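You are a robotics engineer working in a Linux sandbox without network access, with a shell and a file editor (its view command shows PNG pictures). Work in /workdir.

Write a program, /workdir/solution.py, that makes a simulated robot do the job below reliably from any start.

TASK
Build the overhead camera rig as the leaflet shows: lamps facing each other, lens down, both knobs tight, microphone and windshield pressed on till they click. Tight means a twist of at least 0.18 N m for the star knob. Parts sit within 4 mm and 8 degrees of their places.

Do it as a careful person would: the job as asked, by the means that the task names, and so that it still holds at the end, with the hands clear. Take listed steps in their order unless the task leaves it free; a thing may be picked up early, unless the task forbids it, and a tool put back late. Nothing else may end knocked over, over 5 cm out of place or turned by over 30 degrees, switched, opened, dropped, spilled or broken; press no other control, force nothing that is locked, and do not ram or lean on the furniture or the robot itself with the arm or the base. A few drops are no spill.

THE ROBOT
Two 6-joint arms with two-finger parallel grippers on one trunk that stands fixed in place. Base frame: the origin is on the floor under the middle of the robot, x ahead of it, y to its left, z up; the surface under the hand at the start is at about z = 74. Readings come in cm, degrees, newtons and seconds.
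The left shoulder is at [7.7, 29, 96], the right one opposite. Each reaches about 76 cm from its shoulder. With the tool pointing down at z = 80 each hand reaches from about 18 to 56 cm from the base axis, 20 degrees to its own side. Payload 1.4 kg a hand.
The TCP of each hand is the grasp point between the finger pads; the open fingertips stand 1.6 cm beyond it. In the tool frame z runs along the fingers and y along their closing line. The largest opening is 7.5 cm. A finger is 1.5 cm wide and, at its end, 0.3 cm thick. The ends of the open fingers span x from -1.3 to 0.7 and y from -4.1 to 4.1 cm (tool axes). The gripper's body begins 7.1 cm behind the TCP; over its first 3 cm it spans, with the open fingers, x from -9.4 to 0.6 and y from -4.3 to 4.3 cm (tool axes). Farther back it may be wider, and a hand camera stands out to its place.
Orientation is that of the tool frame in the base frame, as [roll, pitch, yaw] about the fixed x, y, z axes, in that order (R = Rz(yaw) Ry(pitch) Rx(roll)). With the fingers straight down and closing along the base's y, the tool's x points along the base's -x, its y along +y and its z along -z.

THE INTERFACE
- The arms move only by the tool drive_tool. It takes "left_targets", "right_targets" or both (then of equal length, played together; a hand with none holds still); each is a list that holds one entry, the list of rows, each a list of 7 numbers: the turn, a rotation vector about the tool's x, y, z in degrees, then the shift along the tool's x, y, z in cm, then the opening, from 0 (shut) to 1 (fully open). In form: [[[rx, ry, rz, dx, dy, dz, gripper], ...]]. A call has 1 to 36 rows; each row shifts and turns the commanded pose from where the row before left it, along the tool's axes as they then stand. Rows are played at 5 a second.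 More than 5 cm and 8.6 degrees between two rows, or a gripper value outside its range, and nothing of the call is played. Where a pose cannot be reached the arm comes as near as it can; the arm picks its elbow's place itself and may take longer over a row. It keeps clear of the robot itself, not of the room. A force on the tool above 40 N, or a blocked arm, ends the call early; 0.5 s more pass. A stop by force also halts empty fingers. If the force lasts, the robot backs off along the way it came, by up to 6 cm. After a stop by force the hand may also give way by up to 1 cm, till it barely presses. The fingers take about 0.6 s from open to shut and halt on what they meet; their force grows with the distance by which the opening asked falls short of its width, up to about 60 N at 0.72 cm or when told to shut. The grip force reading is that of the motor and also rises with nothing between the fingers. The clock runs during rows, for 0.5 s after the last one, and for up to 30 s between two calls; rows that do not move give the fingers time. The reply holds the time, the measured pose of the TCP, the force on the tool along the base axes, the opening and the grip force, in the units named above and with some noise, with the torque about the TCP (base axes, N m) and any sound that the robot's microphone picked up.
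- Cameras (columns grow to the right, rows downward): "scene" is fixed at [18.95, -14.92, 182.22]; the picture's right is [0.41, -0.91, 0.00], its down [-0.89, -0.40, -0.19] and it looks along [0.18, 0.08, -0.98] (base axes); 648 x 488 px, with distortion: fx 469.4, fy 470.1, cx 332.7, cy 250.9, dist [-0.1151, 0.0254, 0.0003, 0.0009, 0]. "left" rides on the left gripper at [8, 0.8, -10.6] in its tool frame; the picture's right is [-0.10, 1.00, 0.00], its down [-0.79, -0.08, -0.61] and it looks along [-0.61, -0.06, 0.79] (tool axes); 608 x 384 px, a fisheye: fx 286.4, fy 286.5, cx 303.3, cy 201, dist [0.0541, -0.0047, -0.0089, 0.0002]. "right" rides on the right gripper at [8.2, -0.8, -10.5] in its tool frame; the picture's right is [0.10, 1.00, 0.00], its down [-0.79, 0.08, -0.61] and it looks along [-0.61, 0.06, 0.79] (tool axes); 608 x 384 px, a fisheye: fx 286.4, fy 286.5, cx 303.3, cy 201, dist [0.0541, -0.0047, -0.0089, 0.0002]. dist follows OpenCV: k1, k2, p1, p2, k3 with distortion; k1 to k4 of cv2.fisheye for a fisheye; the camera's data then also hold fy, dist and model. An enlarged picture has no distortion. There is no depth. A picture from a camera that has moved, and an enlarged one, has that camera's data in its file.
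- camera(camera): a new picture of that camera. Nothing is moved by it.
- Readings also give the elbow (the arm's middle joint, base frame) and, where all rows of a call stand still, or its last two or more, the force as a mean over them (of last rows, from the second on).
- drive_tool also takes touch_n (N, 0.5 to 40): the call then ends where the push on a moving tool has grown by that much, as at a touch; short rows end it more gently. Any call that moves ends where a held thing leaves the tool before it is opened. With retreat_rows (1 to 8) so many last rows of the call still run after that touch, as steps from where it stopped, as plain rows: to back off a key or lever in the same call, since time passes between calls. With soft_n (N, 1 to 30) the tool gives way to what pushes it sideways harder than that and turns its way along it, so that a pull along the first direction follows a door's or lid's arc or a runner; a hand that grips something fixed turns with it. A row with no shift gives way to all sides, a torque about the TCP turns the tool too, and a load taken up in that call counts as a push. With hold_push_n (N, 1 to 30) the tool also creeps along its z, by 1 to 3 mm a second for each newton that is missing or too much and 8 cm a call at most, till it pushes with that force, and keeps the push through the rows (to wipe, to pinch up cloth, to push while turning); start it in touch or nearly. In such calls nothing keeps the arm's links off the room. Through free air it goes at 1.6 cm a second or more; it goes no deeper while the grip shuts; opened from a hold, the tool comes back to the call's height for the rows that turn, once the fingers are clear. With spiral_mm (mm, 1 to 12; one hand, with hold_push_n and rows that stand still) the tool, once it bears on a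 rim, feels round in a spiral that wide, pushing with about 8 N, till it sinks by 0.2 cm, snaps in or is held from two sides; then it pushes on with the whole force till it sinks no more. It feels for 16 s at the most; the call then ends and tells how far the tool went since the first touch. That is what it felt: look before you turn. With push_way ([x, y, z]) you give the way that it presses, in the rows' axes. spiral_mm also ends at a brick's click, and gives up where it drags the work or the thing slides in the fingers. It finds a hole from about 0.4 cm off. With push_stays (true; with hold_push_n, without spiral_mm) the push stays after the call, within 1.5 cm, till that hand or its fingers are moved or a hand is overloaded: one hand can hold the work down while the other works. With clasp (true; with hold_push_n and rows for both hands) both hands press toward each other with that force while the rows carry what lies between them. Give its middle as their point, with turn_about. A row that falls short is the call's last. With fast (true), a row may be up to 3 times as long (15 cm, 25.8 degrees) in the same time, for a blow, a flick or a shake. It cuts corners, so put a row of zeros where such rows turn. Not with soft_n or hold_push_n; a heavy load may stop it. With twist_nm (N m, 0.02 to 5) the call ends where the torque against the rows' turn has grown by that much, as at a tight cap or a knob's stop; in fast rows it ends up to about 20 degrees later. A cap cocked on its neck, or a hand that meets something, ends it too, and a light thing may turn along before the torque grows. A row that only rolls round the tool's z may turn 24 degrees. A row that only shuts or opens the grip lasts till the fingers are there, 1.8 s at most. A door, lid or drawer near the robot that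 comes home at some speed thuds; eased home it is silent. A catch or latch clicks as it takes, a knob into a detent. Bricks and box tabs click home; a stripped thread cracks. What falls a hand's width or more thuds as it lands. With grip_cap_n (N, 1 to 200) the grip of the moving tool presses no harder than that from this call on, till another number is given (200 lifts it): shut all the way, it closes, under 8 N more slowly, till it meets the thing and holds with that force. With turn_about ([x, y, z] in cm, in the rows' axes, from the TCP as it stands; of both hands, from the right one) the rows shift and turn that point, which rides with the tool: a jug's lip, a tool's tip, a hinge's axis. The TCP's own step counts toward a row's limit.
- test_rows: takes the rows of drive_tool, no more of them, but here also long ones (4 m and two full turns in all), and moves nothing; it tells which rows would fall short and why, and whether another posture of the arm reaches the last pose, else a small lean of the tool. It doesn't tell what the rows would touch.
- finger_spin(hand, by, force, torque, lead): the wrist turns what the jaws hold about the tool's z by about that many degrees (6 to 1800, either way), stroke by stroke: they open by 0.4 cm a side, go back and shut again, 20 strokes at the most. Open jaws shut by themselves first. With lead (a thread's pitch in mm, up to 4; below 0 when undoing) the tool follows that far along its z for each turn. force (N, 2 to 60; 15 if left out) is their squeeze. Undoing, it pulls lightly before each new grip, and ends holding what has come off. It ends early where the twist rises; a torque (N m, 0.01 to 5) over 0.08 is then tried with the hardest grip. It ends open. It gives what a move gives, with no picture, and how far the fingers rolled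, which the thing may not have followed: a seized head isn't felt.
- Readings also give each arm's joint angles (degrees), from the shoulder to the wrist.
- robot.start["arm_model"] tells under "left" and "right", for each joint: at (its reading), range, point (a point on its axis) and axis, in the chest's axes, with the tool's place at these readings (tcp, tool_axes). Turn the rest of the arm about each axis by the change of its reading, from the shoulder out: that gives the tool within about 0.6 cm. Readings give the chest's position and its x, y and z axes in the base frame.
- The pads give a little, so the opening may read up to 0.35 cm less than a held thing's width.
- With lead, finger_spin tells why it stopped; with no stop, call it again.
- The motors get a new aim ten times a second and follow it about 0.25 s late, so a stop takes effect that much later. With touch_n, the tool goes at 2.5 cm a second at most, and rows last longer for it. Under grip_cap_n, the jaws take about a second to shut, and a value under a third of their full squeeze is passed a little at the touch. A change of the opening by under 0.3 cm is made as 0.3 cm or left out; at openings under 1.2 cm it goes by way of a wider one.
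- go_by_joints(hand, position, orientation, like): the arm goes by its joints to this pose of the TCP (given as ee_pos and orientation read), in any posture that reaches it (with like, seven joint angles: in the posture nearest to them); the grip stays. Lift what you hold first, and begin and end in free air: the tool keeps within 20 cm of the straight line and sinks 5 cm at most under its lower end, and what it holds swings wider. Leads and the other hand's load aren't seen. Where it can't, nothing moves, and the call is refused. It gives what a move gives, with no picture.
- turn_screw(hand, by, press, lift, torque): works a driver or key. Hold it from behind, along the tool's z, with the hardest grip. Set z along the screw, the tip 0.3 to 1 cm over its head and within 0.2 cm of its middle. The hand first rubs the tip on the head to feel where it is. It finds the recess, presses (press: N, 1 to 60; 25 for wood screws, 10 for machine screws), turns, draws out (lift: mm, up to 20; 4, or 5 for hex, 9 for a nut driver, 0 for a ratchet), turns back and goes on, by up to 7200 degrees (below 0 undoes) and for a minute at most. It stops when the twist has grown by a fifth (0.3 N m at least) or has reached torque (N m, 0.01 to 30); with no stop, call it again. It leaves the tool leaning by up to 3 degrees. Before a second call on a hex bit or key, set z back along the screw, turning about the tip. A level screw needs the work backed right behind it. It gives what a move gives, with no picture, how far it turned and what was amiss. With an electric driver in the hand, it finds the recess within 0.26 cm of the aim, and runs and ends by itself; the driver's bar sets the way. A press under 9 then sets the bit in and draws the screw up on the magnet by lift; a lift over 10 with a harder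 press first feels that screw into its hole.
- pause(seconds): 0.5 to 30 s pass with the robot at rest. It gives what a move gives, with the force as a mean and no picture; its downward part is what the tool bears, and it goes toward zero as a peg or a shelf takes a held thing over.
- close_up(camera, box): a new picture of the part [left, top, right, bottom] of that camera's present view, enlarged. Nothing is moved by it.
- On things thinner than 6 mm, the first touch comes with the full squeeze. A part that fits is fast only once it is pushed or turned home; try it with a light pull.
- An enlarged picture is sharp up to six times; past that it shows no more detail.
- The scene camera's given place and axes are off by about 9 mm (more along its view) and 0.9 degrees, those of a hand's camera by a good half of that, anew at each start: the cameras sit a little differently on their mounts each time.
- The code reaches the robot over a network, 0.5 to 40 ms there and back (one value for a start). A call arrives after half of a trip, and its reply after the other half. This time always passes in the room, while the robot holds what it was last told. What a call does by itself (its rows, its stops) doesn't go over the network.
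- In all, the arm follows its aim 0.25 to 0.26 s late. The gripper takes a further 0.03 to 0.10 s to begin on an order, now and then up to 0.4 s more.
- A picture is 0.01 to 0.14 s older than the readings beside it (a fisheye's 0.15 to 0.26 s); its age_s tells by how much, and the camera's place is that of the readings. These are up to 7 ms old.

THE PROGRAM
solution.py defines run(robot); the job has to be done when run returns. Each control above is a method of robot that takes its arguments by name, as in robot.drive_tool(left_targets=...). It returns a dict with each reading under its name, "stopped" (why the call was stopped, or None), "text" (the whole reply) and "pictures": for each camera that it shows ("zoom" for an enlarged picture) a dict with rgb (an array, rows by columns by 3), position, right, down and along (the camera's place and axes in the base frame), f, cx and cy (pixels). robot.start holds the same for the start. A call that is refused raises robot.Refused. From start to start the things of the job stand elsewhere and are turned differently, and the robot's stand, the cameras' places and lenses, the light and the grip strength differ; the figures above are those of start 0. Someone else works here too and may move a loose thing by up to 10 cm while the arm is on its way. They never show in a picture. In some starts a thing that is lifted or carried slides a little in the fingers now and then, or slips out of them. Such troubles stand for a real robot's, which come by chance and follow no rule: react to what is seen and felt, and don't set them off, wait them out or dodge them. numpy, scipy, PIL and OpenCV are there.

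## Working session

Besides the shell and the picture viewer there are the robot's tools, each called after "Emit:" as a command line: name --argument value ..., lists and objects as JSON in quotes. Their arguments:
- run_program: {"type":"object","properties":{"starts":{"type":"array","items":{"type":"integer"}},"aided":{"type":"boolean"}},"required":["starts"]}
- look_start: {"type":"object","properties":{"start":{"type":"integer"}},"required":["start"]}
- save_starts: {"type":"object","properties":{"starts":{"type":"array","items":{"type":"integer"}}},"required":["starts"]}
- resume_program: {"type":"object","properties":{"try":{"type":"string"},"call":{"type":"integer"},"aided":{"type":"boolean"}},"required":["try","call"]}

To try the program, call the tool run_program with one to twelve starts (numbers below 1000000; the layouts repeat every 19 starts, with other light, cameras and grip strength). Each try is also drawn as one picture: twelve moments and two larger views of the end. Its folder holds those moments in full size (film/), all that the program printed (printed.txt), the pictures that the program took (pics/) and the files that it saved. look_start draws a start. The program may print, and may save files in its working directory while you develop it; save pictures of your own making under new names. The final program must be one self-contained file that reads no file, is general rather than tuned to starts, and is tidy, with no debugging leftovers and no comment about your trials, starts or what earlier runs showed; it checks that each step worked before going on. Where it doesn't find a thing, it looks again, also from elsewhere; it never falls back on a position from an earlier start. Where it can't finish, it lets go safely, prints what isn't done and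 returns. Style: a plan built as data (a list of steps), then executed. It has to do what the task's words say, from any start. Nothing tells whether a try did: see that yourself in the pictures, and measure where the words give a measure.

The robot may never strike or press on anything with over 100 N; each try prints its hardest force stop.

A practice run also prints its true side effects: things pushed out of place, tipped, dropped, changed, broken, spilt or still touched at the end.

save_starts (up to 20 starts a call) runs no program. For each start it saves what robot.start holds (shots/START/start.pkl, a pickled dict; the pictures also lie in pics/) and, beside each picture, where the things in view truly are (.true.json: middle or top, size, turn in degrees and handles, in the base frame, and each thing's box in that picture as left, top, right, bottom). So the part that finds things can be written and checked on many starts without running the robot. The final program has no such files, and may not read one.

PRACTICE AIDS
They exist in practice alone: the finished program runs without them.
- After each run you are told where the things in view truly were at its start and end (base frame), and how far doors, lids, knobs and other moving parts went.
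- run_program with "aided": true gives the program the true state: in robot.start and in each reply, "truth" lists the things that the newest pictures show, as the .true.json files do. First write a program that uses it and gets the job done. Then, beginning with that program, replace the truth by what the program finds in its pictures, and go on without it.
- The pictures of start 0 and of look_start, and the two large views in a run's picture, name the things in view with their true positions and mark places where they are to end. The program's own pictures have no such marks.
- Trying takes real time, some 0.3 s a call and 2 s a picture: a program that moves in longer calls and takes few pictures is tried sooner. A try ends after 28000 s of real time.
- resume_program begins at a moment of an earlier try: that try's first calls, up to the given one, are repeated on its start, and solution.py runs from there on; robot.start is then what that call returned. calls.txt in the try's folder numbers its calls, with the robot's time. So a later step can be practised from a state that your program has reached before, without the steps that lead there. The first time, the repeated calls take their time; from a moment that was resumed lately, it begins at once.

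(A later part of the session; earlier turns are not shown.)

```bash
cd /workdir; cat dev/src/d_lens.py dev/src/h_eyes.py
```

```text
# ------------------------------------------------------------------------------------ vision

class Lens:
    """The projection of a picture: fisheye, or pinhole for an enlarged one."""

    def __init__(self, picture):
        axes = np.array([picture['right'], picture['down'], picture['along']]).T
        self.given_pose = pose(picture['position'], Rotation.from_matrix(axes).as_matrix())
        self.focal = np.array([picture['f'], picture.get('fy', picture['f'])])
        self.centre = np.array([picture['cx'], picture['cy']])
        self.size = np.array(picture['rgb'].shape[1::-1])
        self.fisheye = np.r_[picture['dist'][::-1], 1] if picture.get('model') == 'fisheye' else None

    def project(self, points):
        if self.fisheye is None:
            return points[..., :2] / np.maximum(points[..., 2:], 1e-3) * self.focal + self.centre
        off_axis = np.minimum(np.arctan2(length(points[..., :2]), points[..., 2]), 1.5)[..., None]
        return unit(points[..., :2]) * off_axis * np.polyval(self.fisheye, off_axis ** 2) * self.focal + self.centre

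    def rays(self, pixels):
        flat = (pixels - self.centre) / self.focal
        if self.fisheye is None:
            return unit(np.concatenate([flat, np.ones_like(flat[..., :1])], -1))
        off_axis = radius = length(flat)[..., None]
        for _ in range(6):
            off_axis = radius / np.polyval(self.fisheye, off_axis ** 2)
        return np.concatenate([unit(flat) * np.sin(off_axis), np.cos(off_axis)], -1)

    def shows(self, pixels, border=0):
        return ((pixels >= border) & (pixels <= self.size - 1 - border)).all(-1)


MIX = np.array([[1 / 3, 1 / 3, 1 / 3], [1.5, -1.5, 0], [-.5, -.5, 1]], np.float32)
TINTS = np.array([colour or [np.nan] * 3 for colour in COLOURS.values()]) @ MIX.T


def sample(image, pixels):
    """The image's values at an array of pixel positions."""
    flat = np.asarray(pixels, np.float32).reshape(-1, 2)
    padded = np.resize(flat, (len(flat) // 512 + 1, 512, 2))
    values = cv2.remap(image, padded, None, cv2.INTER_LINEAR, borderMode=cv2.BORDER_REPLICATE)
    return values.reshape(-1, *image.shape[2:])[:len(flat)].reshape(pixels.shape[:-1] + image.shape[2:])


def cast(frames, origin, rays):
    """Distance, normal, material and index of the shaped frame that each ray meets first."""
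    distance, normal = np.full(len(rays), np.inf), np.zeros((len(rays), 3))
    material, index = np.zeros(len(rays), int), np.full(len(rays), -1)
    for i, frame in enumerate(frames):
        T = frame.world
        centre = apply(T, frame.shape.middle) - origin
        near = np.flatnonzero(centre @ centre - np.maximum(rays @ centre, 0) ** 2 < frame.shape.radius ** 2)
        if len(near):
            t, n, m = frame.shape.cast(apply(inv(T), origin), rays[near] @ T[:3, :3])
            first = t < distance[near]
            near = near[first]
            distance[near], normal[near], material[near], index[near] = t[first], n[first] @ T[:3, :3].T, m[first], i
    return distance, normal, material, index


def screened(eye, points, balls):
    """Whether any of the balls lies between the eye and each point."""
    rays, centres = points - eye, balls[:, :3] - eye[..., None, :]
    along = ((centres * rays[..., None, :]).sum(-1) / (rays ** 2).sum(-1)[..., None]).clip(0, 1)
    return (length(centres - along[..., None] * rays[..., None, :]) < balls[:, 3]).any(-1)


@dataclass
class Edges:
    """Points on the visible edges of one thing in one view."""
    view: object
    thing: Frame
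    points: np.ndarray      # in the thing's frame
    pixels: np.ndarray
    normals: np.ndarray
    contrast: np.ndarray    # the expected step in colour along each normal; zero where unknown
    scale: float            # pixels per cm

    def match(self, reach):
        """Finds each point's edge in the picture within `reach` cm, favouring a shift that all agree on."""
        R = int(np.clip(reach * self.scale, 3, 70))
        steps, along = np.arange(-R, R + 1), self.normals[:, ::-1] * [1, -1]
        lines = self.pixels[:, None] + np.arange(-R - 1, R + 2)[:, None] * self.normals[:, None]
        profile = sum(sample(self.view.features, lines + a * along[:, None]) for a in (-2, 0, 2)) / 3
        slope = (profile[:, 2:] - profile[:, :-2]) / (profile[..., :1].mean(1, keepdims=True) + 20)
        expected = length(self.contrast)[:, None]
        response = np.where(expected > 0, (slope * unit(self.contrast)[:, None]).sum(2), length(slope))
        strength = np.clip((response - .02) / (.06 + .1 * expected), 0, 1) * np.where(expected > 0, 1, .6)
        rows, centre, width = np.arange(len(lines)), 0, R
        if R > 6:
            width = max(R // 3, 3)
            shifts = grid(*[np.linspace(-.75 * R, .75 * R, 19)] * 2).reshape(-1, 2)
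            offsets = np.clip(np.round(shifts @ self.normals.T), -R, R).astype(int)
            blurred = ndimage.uniform_filter1d(ndimage.maximum_filter1d(strength, width), width)
            votes = blurred[rows, offsets + R].mean(1) * (1 - .15 * (length(shifts) / R) ** 2)
            centre = offsets[votes.argmax(), :, None]
        peak = response == ndimage.maximum_filter1d(response, 3)
        peak[:, [0, -1]] = False
        merit = peak * (strength + .3 * response) * np.exp(-((steps - centre) / width) ** 2)
        j = merit.argmax(1).clip(1, 2 * R - 1)
        before, top, after = response[rows, j - 1], response[rows, j], response[rows, j + 1]
        offset = steps[j] + np.clip(.5 * (before - after) / np.minimum(before - 2 * top + after, -1e-6), -.5, .5)
        self.found = self.pixels + offset[:, None] * self.normals
        self.weight = strength[rows, j] * peak[rows, j]
        self.noise, self.width = .45 + .012 * self.scale, width

    def misses(self):
        return ((self.found - self.view.pixels(apply(self.thing.world, self.points))) * self.normals).sum(1)

    def hits(self):
        return np.minimum(3 * self.weight, 1) * (np.abs(self.misses()) < 2.2 * self.noise)

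    def weakest(self):
        """The share of hits among the edges of the direction that is borne out least."""
        N, slight = self.normals, 6 * np.eye(2)
        return linalg.eigvalsh(N.T * self.hits() @ N + slight, N.T @ N + slight)[0]

    def jacobian(self, frames):
        points = apply(self.thing.world, self.points)
        moved = self.view.pixels(points + 1e-3 * np.eye(3)[:, None]) - self.view.pixels(points)
        gradient = (moved * self.normals).sum(2).T * 1e3
        J = np.zeros((len(points), len(frames), 6))
        for i, frame in enumerate(frames):
            sign = self.thing.rides_on(frame) - self.view.camera.rides_on(frame)
            if sign:
                T = frame.world
                local = gradient @ T[:3, :3]
                J[:, i] = sign * np.c_[local, np.radians(np.cross(apply(inv(T), points), local))]
        return J.reshape(len(points), -1)


class View:
    """One picture, with the frame of the camera that took it and the balls that fill the other arm."""

    def __init__(self, picture, arm, screen):
        self.screen = screen
        self.lens, self.rgb = Lens(picture), picture['rgb']
        self.features = cv2.GaussianBlur(np.float32(self.rgb), (0, 0), .8) @ MIX.T
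        self.arm, self.q, self.camera, self.hand = arm, arm.q, arm.camera, [arm.fingers, arm.palm]

    def freeze(self):
        """Leaves the view where it was taken, so that it stays true when the arm moves on."""
        camera = Frame(self.camera.world)
        self.hand = [Frame(inv(camera.T) @ part.world, camera, part.shape) for part in self.hand]
        self.camera = camera
        return self

    def pixels(self, points):
        return self.lens.project(apply(inv(self.camera.world), points))

    def edges(self, thing, others, spacing=5):
        shape, T, eye = thing.shape, thing.world, self.camera.world[:3, 3]
        scale = self.lens.focal[0] / length(apply(T, shape.middle) - eye)
        facing = ((apply(inv(T), eye) - shape.corners[shape.edges[:, 0]])[:, None] * shape.normals).sum(2) > 0
        ends = apply(T, shape.corners)[shape.edges[(facing[:, 0] != facing[:, 1]) | (shape.crease & facing.all(1))]]
        spans = length(unit(ends[:, 0] - eye) - unit(ends[:, 1] - eye)) * self.lens.focal[0]
        counts = (spans / max(spacing, scale / 6) + np.arange(len(ends)) * .618 % 1).astype(int)
        edge = np.repeat(np.arange(len(ends)), counts)
        share = (np.arange(len(edge)) - (np.cumsum(counts) - counts)[edge] + .5) / counts[edge]
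        tangents = (ends[:, 1] - ends[:, 0])[edge]
        points = ends[edge, 0] + tangents * share[:, None]
        inside = self.lens.shows(self.pixels(points), 4) & ~screened(eye, points, self.screen)
        points, tangents = points[inside], unit(tangents[inside])
        across = unit(np.cross(points - eye, tangents))
        frames = list(dict.fromkeys([thing, *others, *self.hand]))
        (d1, n1, m1, _), (d2, n2, m2, _) = [cast(frames, eye, unit(points + a * across - eye)) for a in (.004, -.004)]
        seen = (np.maximum(d1, d2) > length(points - eye) - .05) & (
            (m1 != m2) | ((n1 * n2).sum(1) < .85) | (np.abs(np.minimum(d1, 1e3) - np.minimum(d2, 1e3)) > .25))
        if seen.sum() < 4:
            return None
        points, tangents, across, a, b = points[seen], tangents[seen], across[seen], TINTS[m1[seen]], TINTS[m2[seen]]
        pixels = self.pixels(points)
        normals = unit(self.pixels(points + .01 * tangents) - pixels)[:, ::-1] * [1, -1]
        scales = ((self.pixels(points + .01 * across) - pixels) * normals).sum(1) / .01
        normals *= np.sign(scales)[:, None]
        contrast = np.nan_to_num((a - b) / ((a + b)[:, :1] / 2 + 20))
        contrast[length(contrast) < .3] = 0
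        return Edges(self, thing, apply(inv(T), points), pixels, normals, contrast, np.median(np.abs(scales)))


def spread(frame, shift, turning, axes=np.eye(4)):
    """A covariance of a frame's pose in its own axes, from standard deviations along the given axes."""
    R = np.kron(np.eye(2), frame.world[:3, :3].T @ axes[:3, :3])
    return R @ np.diag(np.r_[np.broadcast_to(shift, 3), np.broadcast_to(turning, 3)] ** 2.0) @ R.T


def on_table(frame, shift=1.0, yaw=12.0):
    return spread(frame, (shift, shift, .02), (.2, .2, yaw))


def in_slot(frame):
    return spread(frame, (.15, .15, .05), (2, 2, 3))


def in_hand(frame):
    """The pads fix a part along their closing line; it can slide and swivel between them."""
    return spread(frame, (.4, .08, .4), (2, 8, 2), frame.parent.world)


def in_seat(frame):
    return spread(frame, .3, 4)


def in_place(frame):
    """The rig has some play, and the more so the higher up."""
    sway = .03 + .006 * (frame.world[2, 3] - TABLE)
    return spread(frame, (sway, sway, .03), .5)


@dataclass
class Fit:
    support: dict       # per thing: the share of its edges that the pictures bear out
    clearest: dict      # the same in the one picture that shows it best
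    poorest: dict       # and in the one that bears it out least
    information: dict   # per frame: what the pictures alone tell about it

    def covariance(self, frame):
        return np.linalg.inv(self.information[frame] + 1e-3 * np.eye(6))


def fit(views, things, others, priors, reaches=(.5, .2, .08, .05)):
    """Moves the frames in `priors` (frame: covariance) till the things' edges lie on those in the pictures."""
    frames = list(priors)
    starts = [frame.T for frame in frames]
    prior = linalg.block_diag(*[np.linalg.inv(priors[frame]) for frame in frames])
    for reach in reaches:
        found = [e for view in views for thing in things if (e := view.edges(thing, [*things, *others]))]
        for edges in found:
            edges.match(reach)
        for relax in (.5, .3, .2, .12):
            H, b = np.zeros_like(prior), np.zeros(len(prior))
            for edges in found:
                misses, J = edges.misses(), edges.jacobian(frames)
                tolerance = max(relax * edges.width, 1.5 * edges.noise)
                if relax == .5:
                    tolerance += np.median(np.abs(misses))
                weight = edges.weight / (1 + (misses / tolerance) ** 2) ** 2 / edges.noise ** 2
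                weight *= min(1, 50 / len(misses))
                H, b = H + J.T @ (J * weight[:, None]), b + J.T @ (misses * weight)
            drift = np.concatenate([delta(start, frame.T) for start, frame in zip(starts, frames)])
            for frame, step in zip(frames, np.linalg.solve(H + prior, b - prior @ drift).reshape(-1, 6)):
                frame.T = frame.T @ motion(step)
    support, clearest, poorest = {}, {}, {}
    for thing in things:
        own = [edges for edges in found if edges.thing is thing]
        hits, counts = np.array([(0, 0)] + [(edges.hits().sum(), len(edges.points)) for edges in own]).T
        support[thing], clearest[thing] = hits.sum() / (counts.sum() + 5), (hits / (counts + 15)).max()
        poorest[thing] = min([clearest[thing]] + [edges.weakest() for edges in own])
    information = {frame: H[6 * i:6 * i + 6, 6 * i:6 * i + 6] for i, frame in enumerate(frames)}
    return Fit(support, clearest, poorest, information)


# Joint angles, alike for both arms: where an arm waits and watches, and from where it surveys the table.
PARK = np.array([-5, -10, 94, 76, 84, -35.0])
ASIDE = np.array([-25, 7, 82, 76, 70, -50.0])
SURVEY = np.array([ASIDE, (-24, -24, 114, 77, 88, 10), (-8, -24, 114, 75, 70, 18), (14, -27, 115, 76, 90, 3),
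                   (17, -19, 111, 57, 84, -6), (38, 5, 83, 78, 90, 10), (42, 28, 55, 78, 100, 45),
                   (8, 25, 62, 76, 85, -25), PARK])


class Surveyor(Driver):
    """Finds out where things are, and where the arms truly are."""

    def __init__(self, robot):
        super().__init__(robot)
        self.rig, self.surveys, self.stale, self.last_goal = None, 0, False, np.eye(4)
        self.letdowns = []      # where a close look did not show the kind of thing that was expected
        self.foreign = np.False_    # where on the floor plan there are things that are no parts of the rig

    def all_of(self, kind):
        return [thing for thing in self.scene.things if thing.kind is kind]

    def sight_fingers(self, arm):
        """Measures how the camera sits on the hand."""
        tips = apply(arm.tool.T, box((-3, 1), 9, (-2, 1.6)))
        for points, reaches in ((None, (1.6, 1, .6, .3, .1)), (tips, (.2, .1, .05))):
            prior = {arm.camera: spread(arm.camera, (.4, .3, .7), .4, arm.camera.world)}
            result = fit([self.look(arm, points)], [arm.fingers], [], prior, reaches)
        if result.support[arm.fingers] < .5:
            arm.camera.T = arm.given_mount
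            return
        arm.mount_sighting = arm.camera.T, result.covariance(arm.camera) + np.diag([.03] * 3 + [.1] * 3) ** 2

    def sight_rig(self, wide):
        """Where the rig is seen from a wide view and a close one; and the camera's pose on it, with its covariance."""
        T = spot_rig(wide)
        if T is None:
            return None
        rig, close = Thing(BASE, T), self.look(wide.arm, apply(T, BASE.shape.bounds)).freeze()
        result = fit([close], [rig], [], {close.camera: spread(close.camera, 2, 3)}, (.3, .15, .08, .05))
        relative = inv(T) @ close.camera.T
        return (T, relative, result.covariance(close.camera)) if result.support[rig] > .45 else None

    def survey(self):
        """Looks the table over from many sides, calibrates the arms, and finds whatever is not yet known.

        Each further survey looks from other places."""
        views, sightings = [], []
        places = SURVEY + min(self.surveys, 1) * np.random.default_rng(self.surveys).uniform(-8, 8, SURVEY.shape)
        self.surveys += 1
        arms = [arm for arm in self.arms if arm.held is None or arm.held.shape.radius < 6]
        for arm in arms:
            self.travel(arm, PARK)
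        for arm in arms:
            for q in places:
                room = min(arm.slack(q), self.scene.clearance(arm, q, arm.gap, load=arm.held))
                if self.surveys > 1 and room < MARGIN:
                    continue
                self.travel(arm, q)
                if arm.mount_sighting is None:
                    self.sight_fingers(arm)
                view = self.look(arm).freeze()
                view.classes = classify(view, self.arms)
                views.append(view)
                if self.rig is None and (sighting := self.sight_rig(view)):
                    sightings.append((view, *sighting))
            self.travel(arm, PARK)
        if self.rig is None:
            self.calibrate(sightings)
        for view in views:
            view.camera.T = view.arm.camera_pose(view.q, view.arm.errors)
        keep('survey', views)  #dbg
        self.take_stock(Evidence(views, self.rig, self.foreign))
        self.stale = False

    def calibrate(self, sightings):
        """Places the rig, and fits the arms to it."""
        if len(sightings) < 4:
            raise Mishap('the base of the rig is not found')
        x, y, yaw = np.median([(*T[:2, 3], np.arctan2(T[1, 0], T[0, 0])) for _, T, _, _ in sightings], 0)
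        self.rig = Thing(BASE, at(x, y, TABLE) @ rz(np.degrees(yaw)))
        self.scene.things.append(self.rig)
        for _ in range(3):
            self.rig.T = at(*-np.mean([arm.errors[:2] for arm in self.arms], 0)) @ self.rig.T
            for arm in self.arms:
                arm.sightings = [(view.q, self.rig.T @ relative, covariance)
                                 for view, _, relative, covariance in sightings if view.arm is arm]
                arm.learn()
        for arm in self.arms:  #dbg
            note(arm.name, len(arm.sightings), arm.errors, np.abs([delta(arm.camera_pose(q, arm.errors), T) for q, T, _ in arm.sightings]).max(0))  #dbg
        note('rig', self.rig.T[:2, 3], np.degrees(self.rig.T[1, 0]))  #dbg

    def take_stock(self, evidence):
        """Forgets the loose things that are not where they were, and searches for all that are missing."""
        self.follow_rig(evidence)
        for thing in [thing for thing in self.scene.things if thing.stance in (on_table, in_slot)]:
            was = thing.T
            if self.match(evidence, thing, [was]) < .35:
                self.lose(thing)
            elif length(delta(was, thing.T)[:3]) < .5:
                thing.T = was
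        for thing in self.scene.things:
            evidence.take(thing)
        for i, kind in enumerate(INVENTORY):
            if len(self.all_of(kind)) <= INVENTORY[:i].count(kind) and (thing := self.search(evidence, kind)):
                self.scene.things.append(thing)
                evidence.take(thing)
        height, bare = evidence.clutter()
        self.scene.furnish(height, bare)
        if len(self.scene.things) > len(INVENTORY):
            self.foreign = height > 0

    def follow_rig(self, evidence):
        """Finds the rig anew if it has been moved."""
        found = Thing(BASE, self.rig.T, None, on_table)
        views = evidence.best_views(found.middle)
        parts = [thing for thing in self.scene.things if thing is not self.rig]
        poses = chain([found.T], (T for view in views if (T := spot_rig(view)) is not None))
        result, _ = best_fit(views, [found], parts, {}, (1.2, .7, .4, .2, .1), poses, enough=.5)
        shift = delta(self.rig.T, found.T) * [1, 1, 0, 0, 0, 1]
        note('   rig', result.support[found], result.poorest[found], shift)  #dbg
        if result.support[found] > .5 and length(shift * [1, 1, 0, 0, 0, .3]) > .7:
            self.rig.T = self.rig.T @ motion(shift)

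    def match(self, evidence, thing, poses):
        """Fits a thing to the survey's views from the best of some poses, and tells how well they bear it out."""
        views = evidence.best_views(thing.middle)
        result, rivals = best_fit(views, [thing], self.scene.things, {}, (1.2, .7, .4, .2, .1), poses)
        thing.rivals = (rivals or thing.rivals)[:4]
        return result.support[thing]

    def candidates(self, evidence, kind):
        """Things of a kind where there may be one, each with a score and its likely poses."""
        for block in self.all_of(BLOCK_OF.get(kind)):
            filled = [thing.T[0, 3] for thing in self.scene.things if thing.parent is block]
            yield from [(1, Thing(kind, slot, block, in_slot), [slot])
                        for slot in SLOTS if all(abs(x - slot[0, 3]) > 1 for x in filled)]
        yield from ((score, Thing(kind, poses[0], None, on_table), poses)
                    for score, poses in evidence.guesses(kind) if score > .35)

    def search(self, evidence, kind):
        """The best match for a kind of thing among all that is not yet accounted for, or None."""
        best, merit = None, 0
        for score, thing, poses in self.candidates(evidence, kind):
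            if .8 * score < merit:
                break
            support = self.match(evidence, thing, poses)
            if thing.parent is None and .25 < support < .66 and (support + .15) * score > merit:
                support = self.match(evidence, thing, thing.variants())
            note(f'   {kind.name} {thing.world[:2, 3].round(1)} score {score:.2f} support {support:.2f}', level=3)  #dbg
            score *= .6 ** sum(other is kind and length(spot - thing.middle) < 3 for other, spot in self.letdowns)
            if support > .3 and score * support > merit:
                best, merit = thing, score * support
        note(kind.name, best and best.world[:2, 3], round(merit, 2), level=2)  #dbg
        return best

    def bodies(self):
        return self.scene.things + [part for arm in self.arms for part in (arm.fingers, arm.palm)]

    def reach(self, arm, T):
        """Brings the tool to the true pose T, once the other arm has made room."""
        other, self.last_goal = self.scene.other(arm), T
        arm.correct(arm.bent_pose())
        for rest in (PARK, ASIDE):
            self.travel(other, rest)
            if apart(arm.balls(arm.solve(T), arm.gap, arm.held), other.bulk()) > 6:
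                break
        try:
            self.travel(arm, arm.solve(T))
        except Mishap:
            self.scene.shunned.append(T)
            raise

    def watch(self, arm, points, elsewhere=False):
        """Brings the arm to where its camera has a good view of the points, if there is such a place."""
        q = plan_lookout(self.scene, arm, points, elsewhere)
        if q is not None:
            with suppress(Mishap):
                self.travel(arm, q)

    def locate(self, view):
        """Corrects a hand's pose by what a wide view shows of the rig, and refines the arm's calibration."""
        arm, view = view.arm, copy(view).freeze()
        prior = {view.camera: 6 * arm.uncertainty(np.eye(4))}
        result = fit([view], [self.rig], self.bodies(), prior, (1.4, .8, .4, .2, .1))
        note('   locate', arm.name, result.support[self.rig], delta(arm.tool.T, view.camera.T @ inv(arm.camera.T)), level=2)  #dbg
        if result.support[self.rig] > .55:
            arm.sightings.append((arm.q, view.camera.T, result.covariance(view.camera)))
            arm.learn()
            arm.correct(view.camera.T @ inv(arm.camera.T))
        arm.located = True

    def shown_to(self, arm, regions):
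        """Those of the regions that lie in the open before the arm's camera."""
        eye, screen = arm.camera.world[:3, 3], self.scene.other(arm).screen()
        return [points for points in regions if arm.lens.shows(arm.pixels(points.mean(0)), 20)
                and length(points.mean(0) - eye) < 50 and not screened(eye, points, screen).all()]

    def measure(self, things, regions, reaches, poses, enough=1.0):
        """Fits things, and the hands' poses, to views of some regions. Gives None if the first thing is not seen."""
        thing, things, views = things[0], list(dict.fromkeys([*things, self.rig])), []
        for arm in self.arms:
            if arm.held is thing or self.shown_to(arm, regions):
                views.append(self.look(arm))
                if not arm.located:
                    self.locate(views[-1])
                views += [self.look(arm, points) for points in self.shown_to(arm, regions)]
        if not views:
            return None
        priors = {view.arm.tool: view.arm.uncertainty(inv(view.arm.camera.T)) for view in views}
        priors.update({other: other.stance(other) for other in things[1:] if other.stance})
        before = {frame: frame.T for frame in (thing, *priors)}
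        result, _ = best_fit(views, things, self.bodies(), priors, reaches, poses, enough)
        note('   measure', thing.kind.name, np.array([result.clearest[t] for t in things]), result.poorest[thing], 'moved', delta(before[thing], thing.T), *[f'{a.name} {delta(before[a.tool], a.tool.T)}' for a in self.arms if a.tool in before], level=2)  #dbg
        snap(thing.kind.name, views, things, self.bodies())  #dbg
        if result.clearest[thing] < .5:
            for frame, T in before.items():
                frame.T = T
            return None
        for arm in self.arms:
            arm.correct(arm.tool.T)
            if arm.held is thing: note('      lash', arm.name, arm.q, arm.lead, 100 * (joints_for(arm.side, inv(arm.footing(arm.errors)) @ arm.tool.T) - joints_for(arm.side, inv(arm.footing(arm.errors)) @ arm.bent_pose())), arm.strain, level=3)  #dbg
        return result

    def lose(self, thing):
        """Forgets a thing, and all that stands on it, so that it is searched for anew."""
        self.scene.things = [other for other in self.scene.things if not other.rides_on(thing)]
        self.stale = True
        thing.attach(None)
        for arm in self.arms:
            if arm.held is thing:
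                arm.held = None

    def doubt(self, thing):
        """Forgets a thing that is not as it seemed, so that other places are favoured in the next search."""
        self.letdowns.append((thing.kind, thing.middle))
        self.lose(thing.parent if thing.stance is in_slot else thing)

    def confirm(self, thing):
        """Looks closely whether a loose thing is still where it was, and refines its pose."""
        things, reaches = [thing] + [thing.parent] * (thing.parent is not None), (1, .5, .25, .12, .06)
        result = self.measure(things, [thing.region], reaches, [thing.T, *thing.rivals])
        if thing.parent is None and not (result and result.clearest[thing] > .62):
            result = self.measure(things, [thing.region], (1.6, *reaches), thing.variants())
        if not result:
            self.doubt(thing)
            raise Mishap(f'the {thing.kind.name} is no longer where it was')
        thing.rivals = []
```

```bash
cd /workdir; cat dev/src/i_hands.py
```

```text
THREAD, FULL_TURN = .6, 2160    # how far a knob goes down its stud, and how far it turns on the way
FIRST_TURN = 45                 # by which its thread is made to catch
LOBE, NUDGE = 60, 9             # the angle between its lobes, and the steps by which it is tightened
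TIGHT = .32                     # N m as read: the twist that is asked for, and a margin for the wrist's friction
KNOB_GAP = 4.3


def sunk(thing, seat):
    """How far a part is in its seat's mouth, or in the least entered of its mouths."""
    return thing.kind.depth - apply(inv(seat.world) @ thing.world, [(x, 0, 0) for x in thing.kind.mouths])[:, 2].max()


def has_entered(thing, seat):
    T = inv(seat.world) @ thing.world
    return sunk(thing, seat) > thing.kind.lead and length(T[:2, 3]) < .35 and angle_between(T[:3, 2], UP) < 3


def mouth_regions(thing, seat):
    """What has to be seen to line a part up with its seat."""
    top = delta(seat.world, thing.world)[2] + min(thing.shape.high[2], 9)
    return [apply(seat.world @ at(x), box(6, 6, (thing.kind.depth - 2, top))) for x in thing.kind.mouths]


def centred(hold):
    """A like hold of a knob, with its axis through the middle of the pads and the fingertips well above its foot."""
    hold = pose(-apply(hold, [-.2, 0, .85])) @ hold
    return raised(.6 - apply(hold, FINGERTIP)[:, 2].min())(hold)


class Fitter(Surveyor):
    """Takes parts, sets them down and puts them in their seats."""

    def grasp(self, thing, leg):
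        arm, grasp = leg.arm, inv(thing.world) @ leg.pick
        self.open_to(arm, leg.gap)
        self.reach(arm, backed(standoff(thing.shape, leg.hold, leg.gap))(leg.pick))
        self.confirm(thing)
        pick = nearest_pose(thing.world @ thing.kind.symmetries @ grasp, leg.pick)
        if length(delta(leg.pick, pick)[:3]) > 1.2 or length(delta(leg.pick, pick)[3:]) > 12:
            raise Mishap(f'the {thing.kind.name} has shifted')
        if leg.width > FULL_GAP - .6:
            self.straddle(arm, thing, pick)
        else:
            self.settle(arm, pick, .13, 1.5)
        if thing.flat:
            self.press(arm, raised(-.2)(pick), thing.middle, 1.5)
        self.shut(arm, thing.kind.squeeze)
        note('   shut', arm.gap, 'for', leg.width)  #dbg
        if abs(arm.gap - leg.width + .15) > min(.55, .6 * leg.width):
            self.withdraw(arm, thing, leg.gap)
            raise Mishap(f'the fingers missed the {thing.kind.name}')
        if thing.stance is on_table:
            thing.origins = [thing.T]
        arm.held, thing.hold = thing, leg.hold
        thing.parent, thing.T, thing.stance = arm.tool, inv(leg.hold), in_hand

    def straddle(self, arm, thing, pick):
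        """Gets the fingers round a part that barely fits between them: one goes down first and shoves it along."""
        options = []
        for side in 1, -1:
            out, tip = side * pick[:3, 1], pose(apply(pick, [0, side * FULL_GAP / 2, 1.6]))
            poses = np.array([tip @ motion([*shift * out, *tilt * np.cross(UP, out)]) @ inv(tip) @ pick
                              for shift, tilt in ((.5, 10), (-.35, 10), (-.7, 0))])
            q = arm.solve(poses)
            options.append((min(arm.slack(q).min(), 4 * self.scene.clearance(arm, q, FULL_GAP, [thing]).min()), poses))
        beside, *onward = max(options, key=lambda option: option[0])[1]
        self.settle(arm, beside, .13, 1.5)
        for T in onward:
            self.slide(arm, T, .5)
            note('      straddle', delta(T, arm.tool.T), [o[0] for o in options])  #dbg

    def lift(self, arm, height=LIFT):
        self.relax(arm)
        arm.held.entered = False
        self.slide(arm, raised(height)(arm.tool.T))

    def check_hold(self, arm, guides=(), regions=None, anew=True):
        """Measures how the part sits in the hand, and tells how well the things are seen that it is lined up with.

        When it is measured anew, it may have slid or swivelled a long way."""
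        thing, sight, down = arm.held, unit(arm.camera.T[:3, 3]), -arm.tool.T[2, :3]
        things, regions = [thing, *guides], regions or [thing.region]
        starts = [pose(depth * sight) @ thing.T for depth in (0, .5, -.5, 1, -1)]
        starts += [pose(drop * down) @ ry(angle) @ thing.T
                   for drop in (0, 1.2, 2.4, -1.2) for angle in (0, 15, -15, 30, -30)]
        result = None if anew else self.measure(things, regions, (.4, .15, .06, .04), starts[:5], enough=.4)
        if not result or result.poorest[thing] < .25:
            result = self.measure(things, regions, (1.2, .7, .4, .2, .1, .05), starts, enough=.62)
        if not result or arm.gap < .1:
            raise Mishap(f'the {thing.kind.name} is not seen in the hand')
        return min((result.clearest[guide] for guide in guides), default=1)

    def best_pose(self, arm, poses, ways, short=0):
        """Of like poses for the held part, the one that suits the arm best and leaves the other arm's view free.

        If need be, the part may stay `short` of it."""
        thing, gap = arm.held, arm.gap + RELEASE
        ways = ways + ways_out(thing.shape, inv(thing.T), gap, len(poses))
        in_view = 2 * (arm.side * (poses @ inv(thing.T))[:, 1, 2]).clip(0)
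        for height in 0, short:
            cost = self.scene.rate(arm, raised(height)(poses) @ inv(thing.T), gap, ways, [thing])
            note('   best pose', cost.min(initial=np.inf))  #dbg
            if np.isfinite(cost).any():
                return poses[(cost + in_view).argmin()]
        raise Mishap(f'the {thing.kind.name} cannot be put there as it is held')

    def withdraw(self, arm, thing, gap):
        """Opens the fingers to a gap, or wider where there is room, and backs away from a thing."""
        way, gaps = self.line(arm, backed(APPROACH)(arm.tool.T)), np.minimum(gap + np.array([1.4, .7, 0]), FULL_GAP)
        room = np.array([self.scene.clearance(arm, way, each, [thing], other_arm=False).min() for each in gaps])
        gap = gaps[np.argmax(room > min(.3, room[-1] - .1))]
        self.open_to(arm, gap)
        self.slide(arm, backed(standoff(thing.shape, inv(thing.world) @ arm.tool.T, gap))(arm.tool.T), 1.5)

    def let_go(self, arm, parent, stance):
        self.relax(arm)
        thing, arm.held = arm.held, None
        thing.attach(parent)
        thing.stance = stance
        self.withdraw(arm, thing, arm.gap + RELEASE + .15)

    def set_down(self, arm, places):
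        """Puts the held part down in the best of some poses."""
        thing = arm.held
        place = self.best_pose(arm, combine(places, thing.kind.few_symmetries), [raised(LIFT)])
        self.reach(arm, raised(LIFT)(place) @ inv(thing.T))
        with suppress(Mishap):
            self.check_hold(arm)
        self.settle(arm, raised(.5)(place) @ inv(thing.T), .2)
        self.press(arm, raised(-.15)(place) @ inv(thing.T), thing.middle, .5)
        self.let_go(arm, None, on_table)
        thing.T = place

    def put_aside(self, arm, anyhow):
        """Sets the held part down in a way that it can lie. Failing that, it may be set down anyhow."""
        thing = arm.held
        with suppress(Mishap):
            return self.set_down(arm, stopovers(self.scene, thing) + thing.origins)
        if arm.held and anyhow:
            self.set_down(arm, combine(at(z=[0, .7, 1.4]), stopovers(self.scene, thing, ry([180, 150, 210]) @ thing.T)))

    def watch_seat(self, arm, seat, elsewhere=False):
        """Has the other arm's camera watch the seat of the held part."""
        kind = arm.held.kind
        mouths = [apply(seat.world @ at(x), box(2.5, 2.5, (kind.depth, kind.depth + 2.5))) for x in kind.mouths]
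        self.watch(self.scene.other(arm), np.vstack(mouths), elsewhere)

    def sight_seat(self, arm, seat, guides, anew=False):
        """Measures the held part against its seat, and gives the shift and the turn by which it is off."""
        for needed in (.5, .4, .35):
            if self.check_hold(arm, guides, mouth_regions(arm.held, seat), anew or needed < .5) > needed:
                return delta(seat.world, arm.held.world)
            self.watch_seat(arm, seat, elsewhere=True)
        self.stale = True
        raise Mishap(f'the seat of the {arm.held.kind.name} is not where it was')

    def hover(self, arm, seat, height, tolerance):
        """Holds the part at a height over its seat's mouth. `seat` is a frame on the thing that takes the part."""
        self.settle(arm, raised(arm.held.kind.depth + height)(seat.world) @ inv(arm.held.T), tolerance)

    def line_up(self, arm, seat, guides):
        """Brings the held part just over its seat, till sight and the motors' readings agree on where it is."""
        for height in (.9, .6, .6):
            self.hover(arm, seat, height, .2)
            expected = delta(seat.world, arm.held.world)
            surprise = self.sight_seat(arm, seat, guides) - expected
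            note('   line up', height, expected, surprise)  #dbg
            if length(surprise[:3]) < .12 and length(surprise[3:]) < 1:
                break

    def sink(self, arm, seat, limit):
        """Lowers the held part along its seat's axis, pressing as hard as needed up to a limit."""
        thing, force, clicks = arm.held, 1.0, self.clicks
        height = delta(seat.world, thing.world)[2]
        for _ in range(30):
            goal = max(height - (.2 if force > 1 else .8), -.1)
            stopped = self.press(arm, raised(goal)(seat.world) @ inv(thing.T), seat.world[:3, 3], force)
            was, (x, y, height) = height, delta(seat.world, thing.world)[:3]
            note('     sink', force, delta(seat.world, thing.world), arm.force, level=2)  #dbg
            if stopped or self.clicks > clicks or np.hypot(x, y) > .4 + .03 * force:
                break
            if was - height < .2 or height < .1:
                if force >= limit or (force > 1 and height < .1 and not thing.kind.clicks):
                    break
                force = min(1.4 * force + 2, limit)
        self.relax(arm)
        if delta(seat.world, thing.world)[2] > height + .25:
            self.press(arm, raised(height)(seat.world) @ inv(thing.T), seat.world[:3, 3], 1)

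    def land(self, arm, spot):
        """Sets the held part lightly on a spot of its seat's mouth, and follows it up if it begins to sink."""
        thing, kind = arm.held, arm.held.kind
        self.hover(arm, spot, .35, .1)
        self.press(arm, raised(kind.depth - kind.lead)(spot.world) @ inv(thing.T), spot.world[:3, 3], 1.7)
        deeper = raised(kind.depth - 1.6 * kind.lead)(spot.world) @ inv(thing.T)
        for force in 3, 6:
            if .7 < sunk(thing, spot) / kind.lead < 1.4 and force < kind.push:
                self.press(arm, deeper, spot.world[:3, 3], force)

    def tip_in(self, arm, seat, attempt):
        """Dips a corner of the held part into its seat, pushes it into the seat's corner and rights the part there."""
        thing, kind, options = arm.held, arm.held.kind, []
        # Per stage: tilt, distance from the walls, height over the rim, push toward each wall and push down.
        stages = [(6, .3, .35, 0, 0), (6, .3, -.45, 0, 1.2), (6, 0, -.45, 2.2, 1.2), (3, 0, -.45, 2.2, 1.7),
                  (0, 0, -.45, 2, 2), (0, 0, -.6, 0, 2)]
        tilt, back, height, side, down = np.vstack([np.linspace(a, b, 5) for a, b in zip(stages, stages[1:])]).T
        for x, y in (1, 1), (-1, -1), (1, -1), (-1, 1):
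            corner = pose(np.multiply(kind.corner, [x, y, 1]))
            poses = at(-x * back, -y * back, kind.depth + height) @ corner @ rx(-y * tilt) @ ry(x * tilt) @ inv(corner)
            poses, forces = seat.world @ poses @ inv(thing.T), np.c_[x * side, y * side, -down] @ seat.world[:3, :3].T
            q = arm.solve(poses[[0, 9]])
            room = min(arm.slack(q).min(), 4 * self.scene.clearance(arm, q[0], arm.gap, other_arm=False))
            options.append((room, poses, forces))
        options.sort(key=lambda option: -option[0])
        _, poses, forces = options[attempt % max(1, sum(option[0] > 2 for option in options))]
        self.settle(arm, poses[0], .15)
        self.rub(arm, poses, seat.world[:3, 3], forces)

    def catch(self, arm, spot, bar):
        """Gives the held knob a first turn on its stud, and tells by a light pull whether the thread has caught.

        If it has, the knob either stays down or takes this end of the bar along."""
        knob, rest = arm.held, bar.T
        poses = spot.world @ at(z=THREAD) @ rz(np.linspace(0, -FIRST_TURN, 7)) @ inv(knob.T)
        self.rub(arm, poses, spot.world[:3, 3], -3 * UP)
        self.lift(arm, 1.2)
        end = delta(bar.world, spot.world)[0]
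        tilted = rest @ at(-end) @ ry(-np.degrees([0, .4, .8, 1.2]) / (2 * end)) @ at(end)
        self.measure([bar, knob], mouth_regions(knob, spot), (.4, .15, .06, .04), tilted)
        gap, bar.T = delta(bar.world, knob.world)[2] - bar.shape.high[2], rest
        note('   pull', gap, delta(spot.world, knob.world), arm.force)  #dbg
        if gap < THREAD + .55:
            self.press(arm, poses[-1], spot.world[:3, 3], 3)
        return gap < THREAD + .55

    def enter(self, arm, seat, guides):
        """Gets the held part into its seat's mouth, by sight and then by feel."""
        thing, drift = arm.held, np.zeros(2)
        for attempt in range(12 if thing.kind.corner else 40):
            if attempt % 12 == 8:
                self.watch_seat(arm, seat, elsewhere=True)
            if attempt % 4 == 0:
                self.line_up(arm, seat, guides)
            offset = apply(rz(137.5 * attempt), [.025 * attempt ** .5, 0, 0])[:2]
            spot = Frame(at(*offset - drift), seat)
            if thing.kind.corner:
                self.tip_in(arm, seat, attempt)
            else:
                self.land(arm, spot)
            drift += .3 * (delta(seat.world, thing.world)[:2] - offset).clip(-.3, .3)
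            note('     at', delta(seat.world, thing.world), arm.force, level=2)  #dbg
            if thing.kind is KNOB:
                thing.entered = self.catch(arm, spot, guides[-1])
            elif sunk(thing, seat) > .75 * thing.kind.lead:
                self.sight_seat(arm, seat, guides)
                thing.entered = has_entered(thing, seat)
            if thing.entered:
                thing.turned = FIRST_TURN
                return
            if sunk(thing, seat) > -.4:
                self.lift(arm, sunk(thing, seat) + .7)
        raise Mishap(f'the {thing.kind.name} does not go into its seat')

    def swing_range(self, arm, knob, seat):
        """The angles about the seat's axis at which the hand's strokes begin and end."""
        angles = np.arange(-180, 181, 5)
        q = arm.solve(swung(seat.world, angles)(arm.tool.T))
        room = self.scene.clearance(arm, q, KNOB_GAP, [knob])
        blocked = (arm.slack(q) < 1) | (room < min(room[angles == 0] - .25, .1))
        low = angles[blocked & (angles < 0)].max(initial=-185) + 5
        high = angles[blocked & (angles > 0)].min(initial=185) - 5
        stroke = min(high - low if high - low < LOBE else (high - low) // LOBE * LOBE, 3 * LOBE)
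        note('   swing', low, high, stroke)  #dbg
        if stroke < 40:
            raise Mishap('there is no room to turn the knob')
        end = np.clip(-stroke, (low + high - stroke) / 2 - 10, (low + high - stroke) / 2 + 10).clip(low, high - stroke)
        return end + stroke, end

    def screw(self, arm, seat, post):
        """Turns the held knob down its stud, stroke by stroke, till it bears a twist of TIGHT, and lets it go.

        A twist that comes sooner than the thread's end counts only if it comes again after fresh grips."""
        self.travel(self.scene.other(arm), PARK)
        knob, arm.held = arm.held, None
        yaw = delta(seat.world, knob.world)[5]
        hold, yaw = rz(yaw) @ inv(knob.T), yaw + knob.turned
        knob.attach(post)
        knob.stance, (begin, end) = in_seat, self.swing_range(arm, knob, seat)
        angle, resists, stops = 0, False, []

        def on_stud(angles):
            return seat.world @ at(z=THREAD * max(1 - knob.turned / FULL_TURN, 0)) @ rz(angles)

        def swing(to, force, **options):
            """Gives the angle that the hand has got to."""
            poses = on_stud(np.linspace(angle, to, int(abs(to - angle) / 7) + 2)[1:]) @ hold
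            self.rub(arm, poses, seat.world[:3, 3], -force * UP, **options)
            return to + delta(seat.world @ rz(to), arm.tool.T @ inv(hold))[5]

        for _ in range(120):
            if angle < end + NUDGE or knob.turned in stops:
                self.relax(arm)
                self.open_to(arm, KNOB_GAP)
                hold = centred(hold)
                angle, resists = swing(begin - 15 * (len(stops) % 3), 0), False
                self.settle(arm, on_stud(angle) @ hold, .2)
                self.shut(arm, 20)
            if resists:
                self.shut(arm, 60)
            if arm.gap < 2.3:
                raise Mishap('the fingers have slipped off the knob')
            was, angle = angle, swing(angle - NUDGE, 1) if resists else swing(end, 3, twist_nm=.3)
            knob.turned += was - angle
            knob.T = inv(post.world) @ on_stud(yaw - knob.turned)
            note('     nudge' if resists else '     stroke', knob.turned, delta(seat.world, arm.tool.T @ inv(hold)), arm.torque, arm.gap, level=2)  #dbg
            if resists and arm.torque[2] > TIGHT and arm.gap > 2.3:
                stops.append(knob.turned)
                if knob.turned > .95 * FULL_TURN or sum(knob.turned - stop < LOBE for stop in stops) > 2:
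                    self.relax(arm)
                    return self.withdraw(arm, knob, KNOB_GAP)
            resists = not resists or arm.torque[2] > TIGHT / 2
            if knob.turned > 1.7 * FULL_TURN:
                knob.entered = False
                break
        raise Mishap('the knob does not get tight')

    def shift_grip(self, arm, height):
        """Takes a part that stands in its seat higher up."""
        thing, T = arm.held, arm.held.world
        self.open_to(arm, arm.gap + RELEASE)
        self.settle(arm, raised(height)(arm.tool.T))
        self.shut(arm, thing.kind.squeeze)
        thing.T = inv(arm.tool.T) @ T

    def push_home(self, arm, seat, guides):
        """Pushes the held part down its seat, and tells whether it clicked."""
        thing, kind, clicks = arm.held, arm.held.kind, self.clicks
        for extra in (1, 1.2, 1.3):
            self.sink(arm, seat, kind.push * extra)
            if kind.clicks and self.clicks > clicks:
                thing.T = inv(arm.tool.T) @ seat.world @ rz(delta(seat.world, thing.world)[5])
                return True
            miss = self.sight_seat(arm, seat, guides)
            note('   sunk', miss, self.clicks - clicks)  #dbg
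            if sunk(thing, seat) < kind.depth / 2 and not has_entered(thing, seat):
                self.lift(arm, sunk(thing, seat) + 1)
                raise Mishap(f'the {kind.name} does not go home')
            too_deep = apply(thing.hold, FINGERTIP)[:, 2].min() - apply(inv(thing.T), FINGERTIP)[:, 2].min()
            if .15 < miss[2] < too_deep and extra < 1.3:
                self.shift_grip(arm, too_deep)
            elif miss[2] < .25 and not kind.clicks:
                break
        return False

    def inspect(self, thing, seat, guides):
        """Whether a part that has been let go sits in its seat. In doubt, it is looked at again from elsewhere."""
        home, seen = inv(thing.parent.world) @ seat.world, False
        for arm in None, *self.arms:
            if arm:
                self.watch(arm, thing.region, elsewhere=True)
            if self.measure([thing, *guides], [thing.region], (.5, .25, .12, .06), [home, home @ at(z=.5), thing.T]):
                miss, seen = delta(seat.world, thing.world), True
                note('   seated', miss)  #dbg
                thing.entered = has_entered(thing, seat)
                if length(miss[:3] * [1, 1, .75]) < .27 and length(miss[3:5 if thing.kind.round else 6]) < 4:
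                    return True
        if not seen:
            self.lose(thing)
        return False
```

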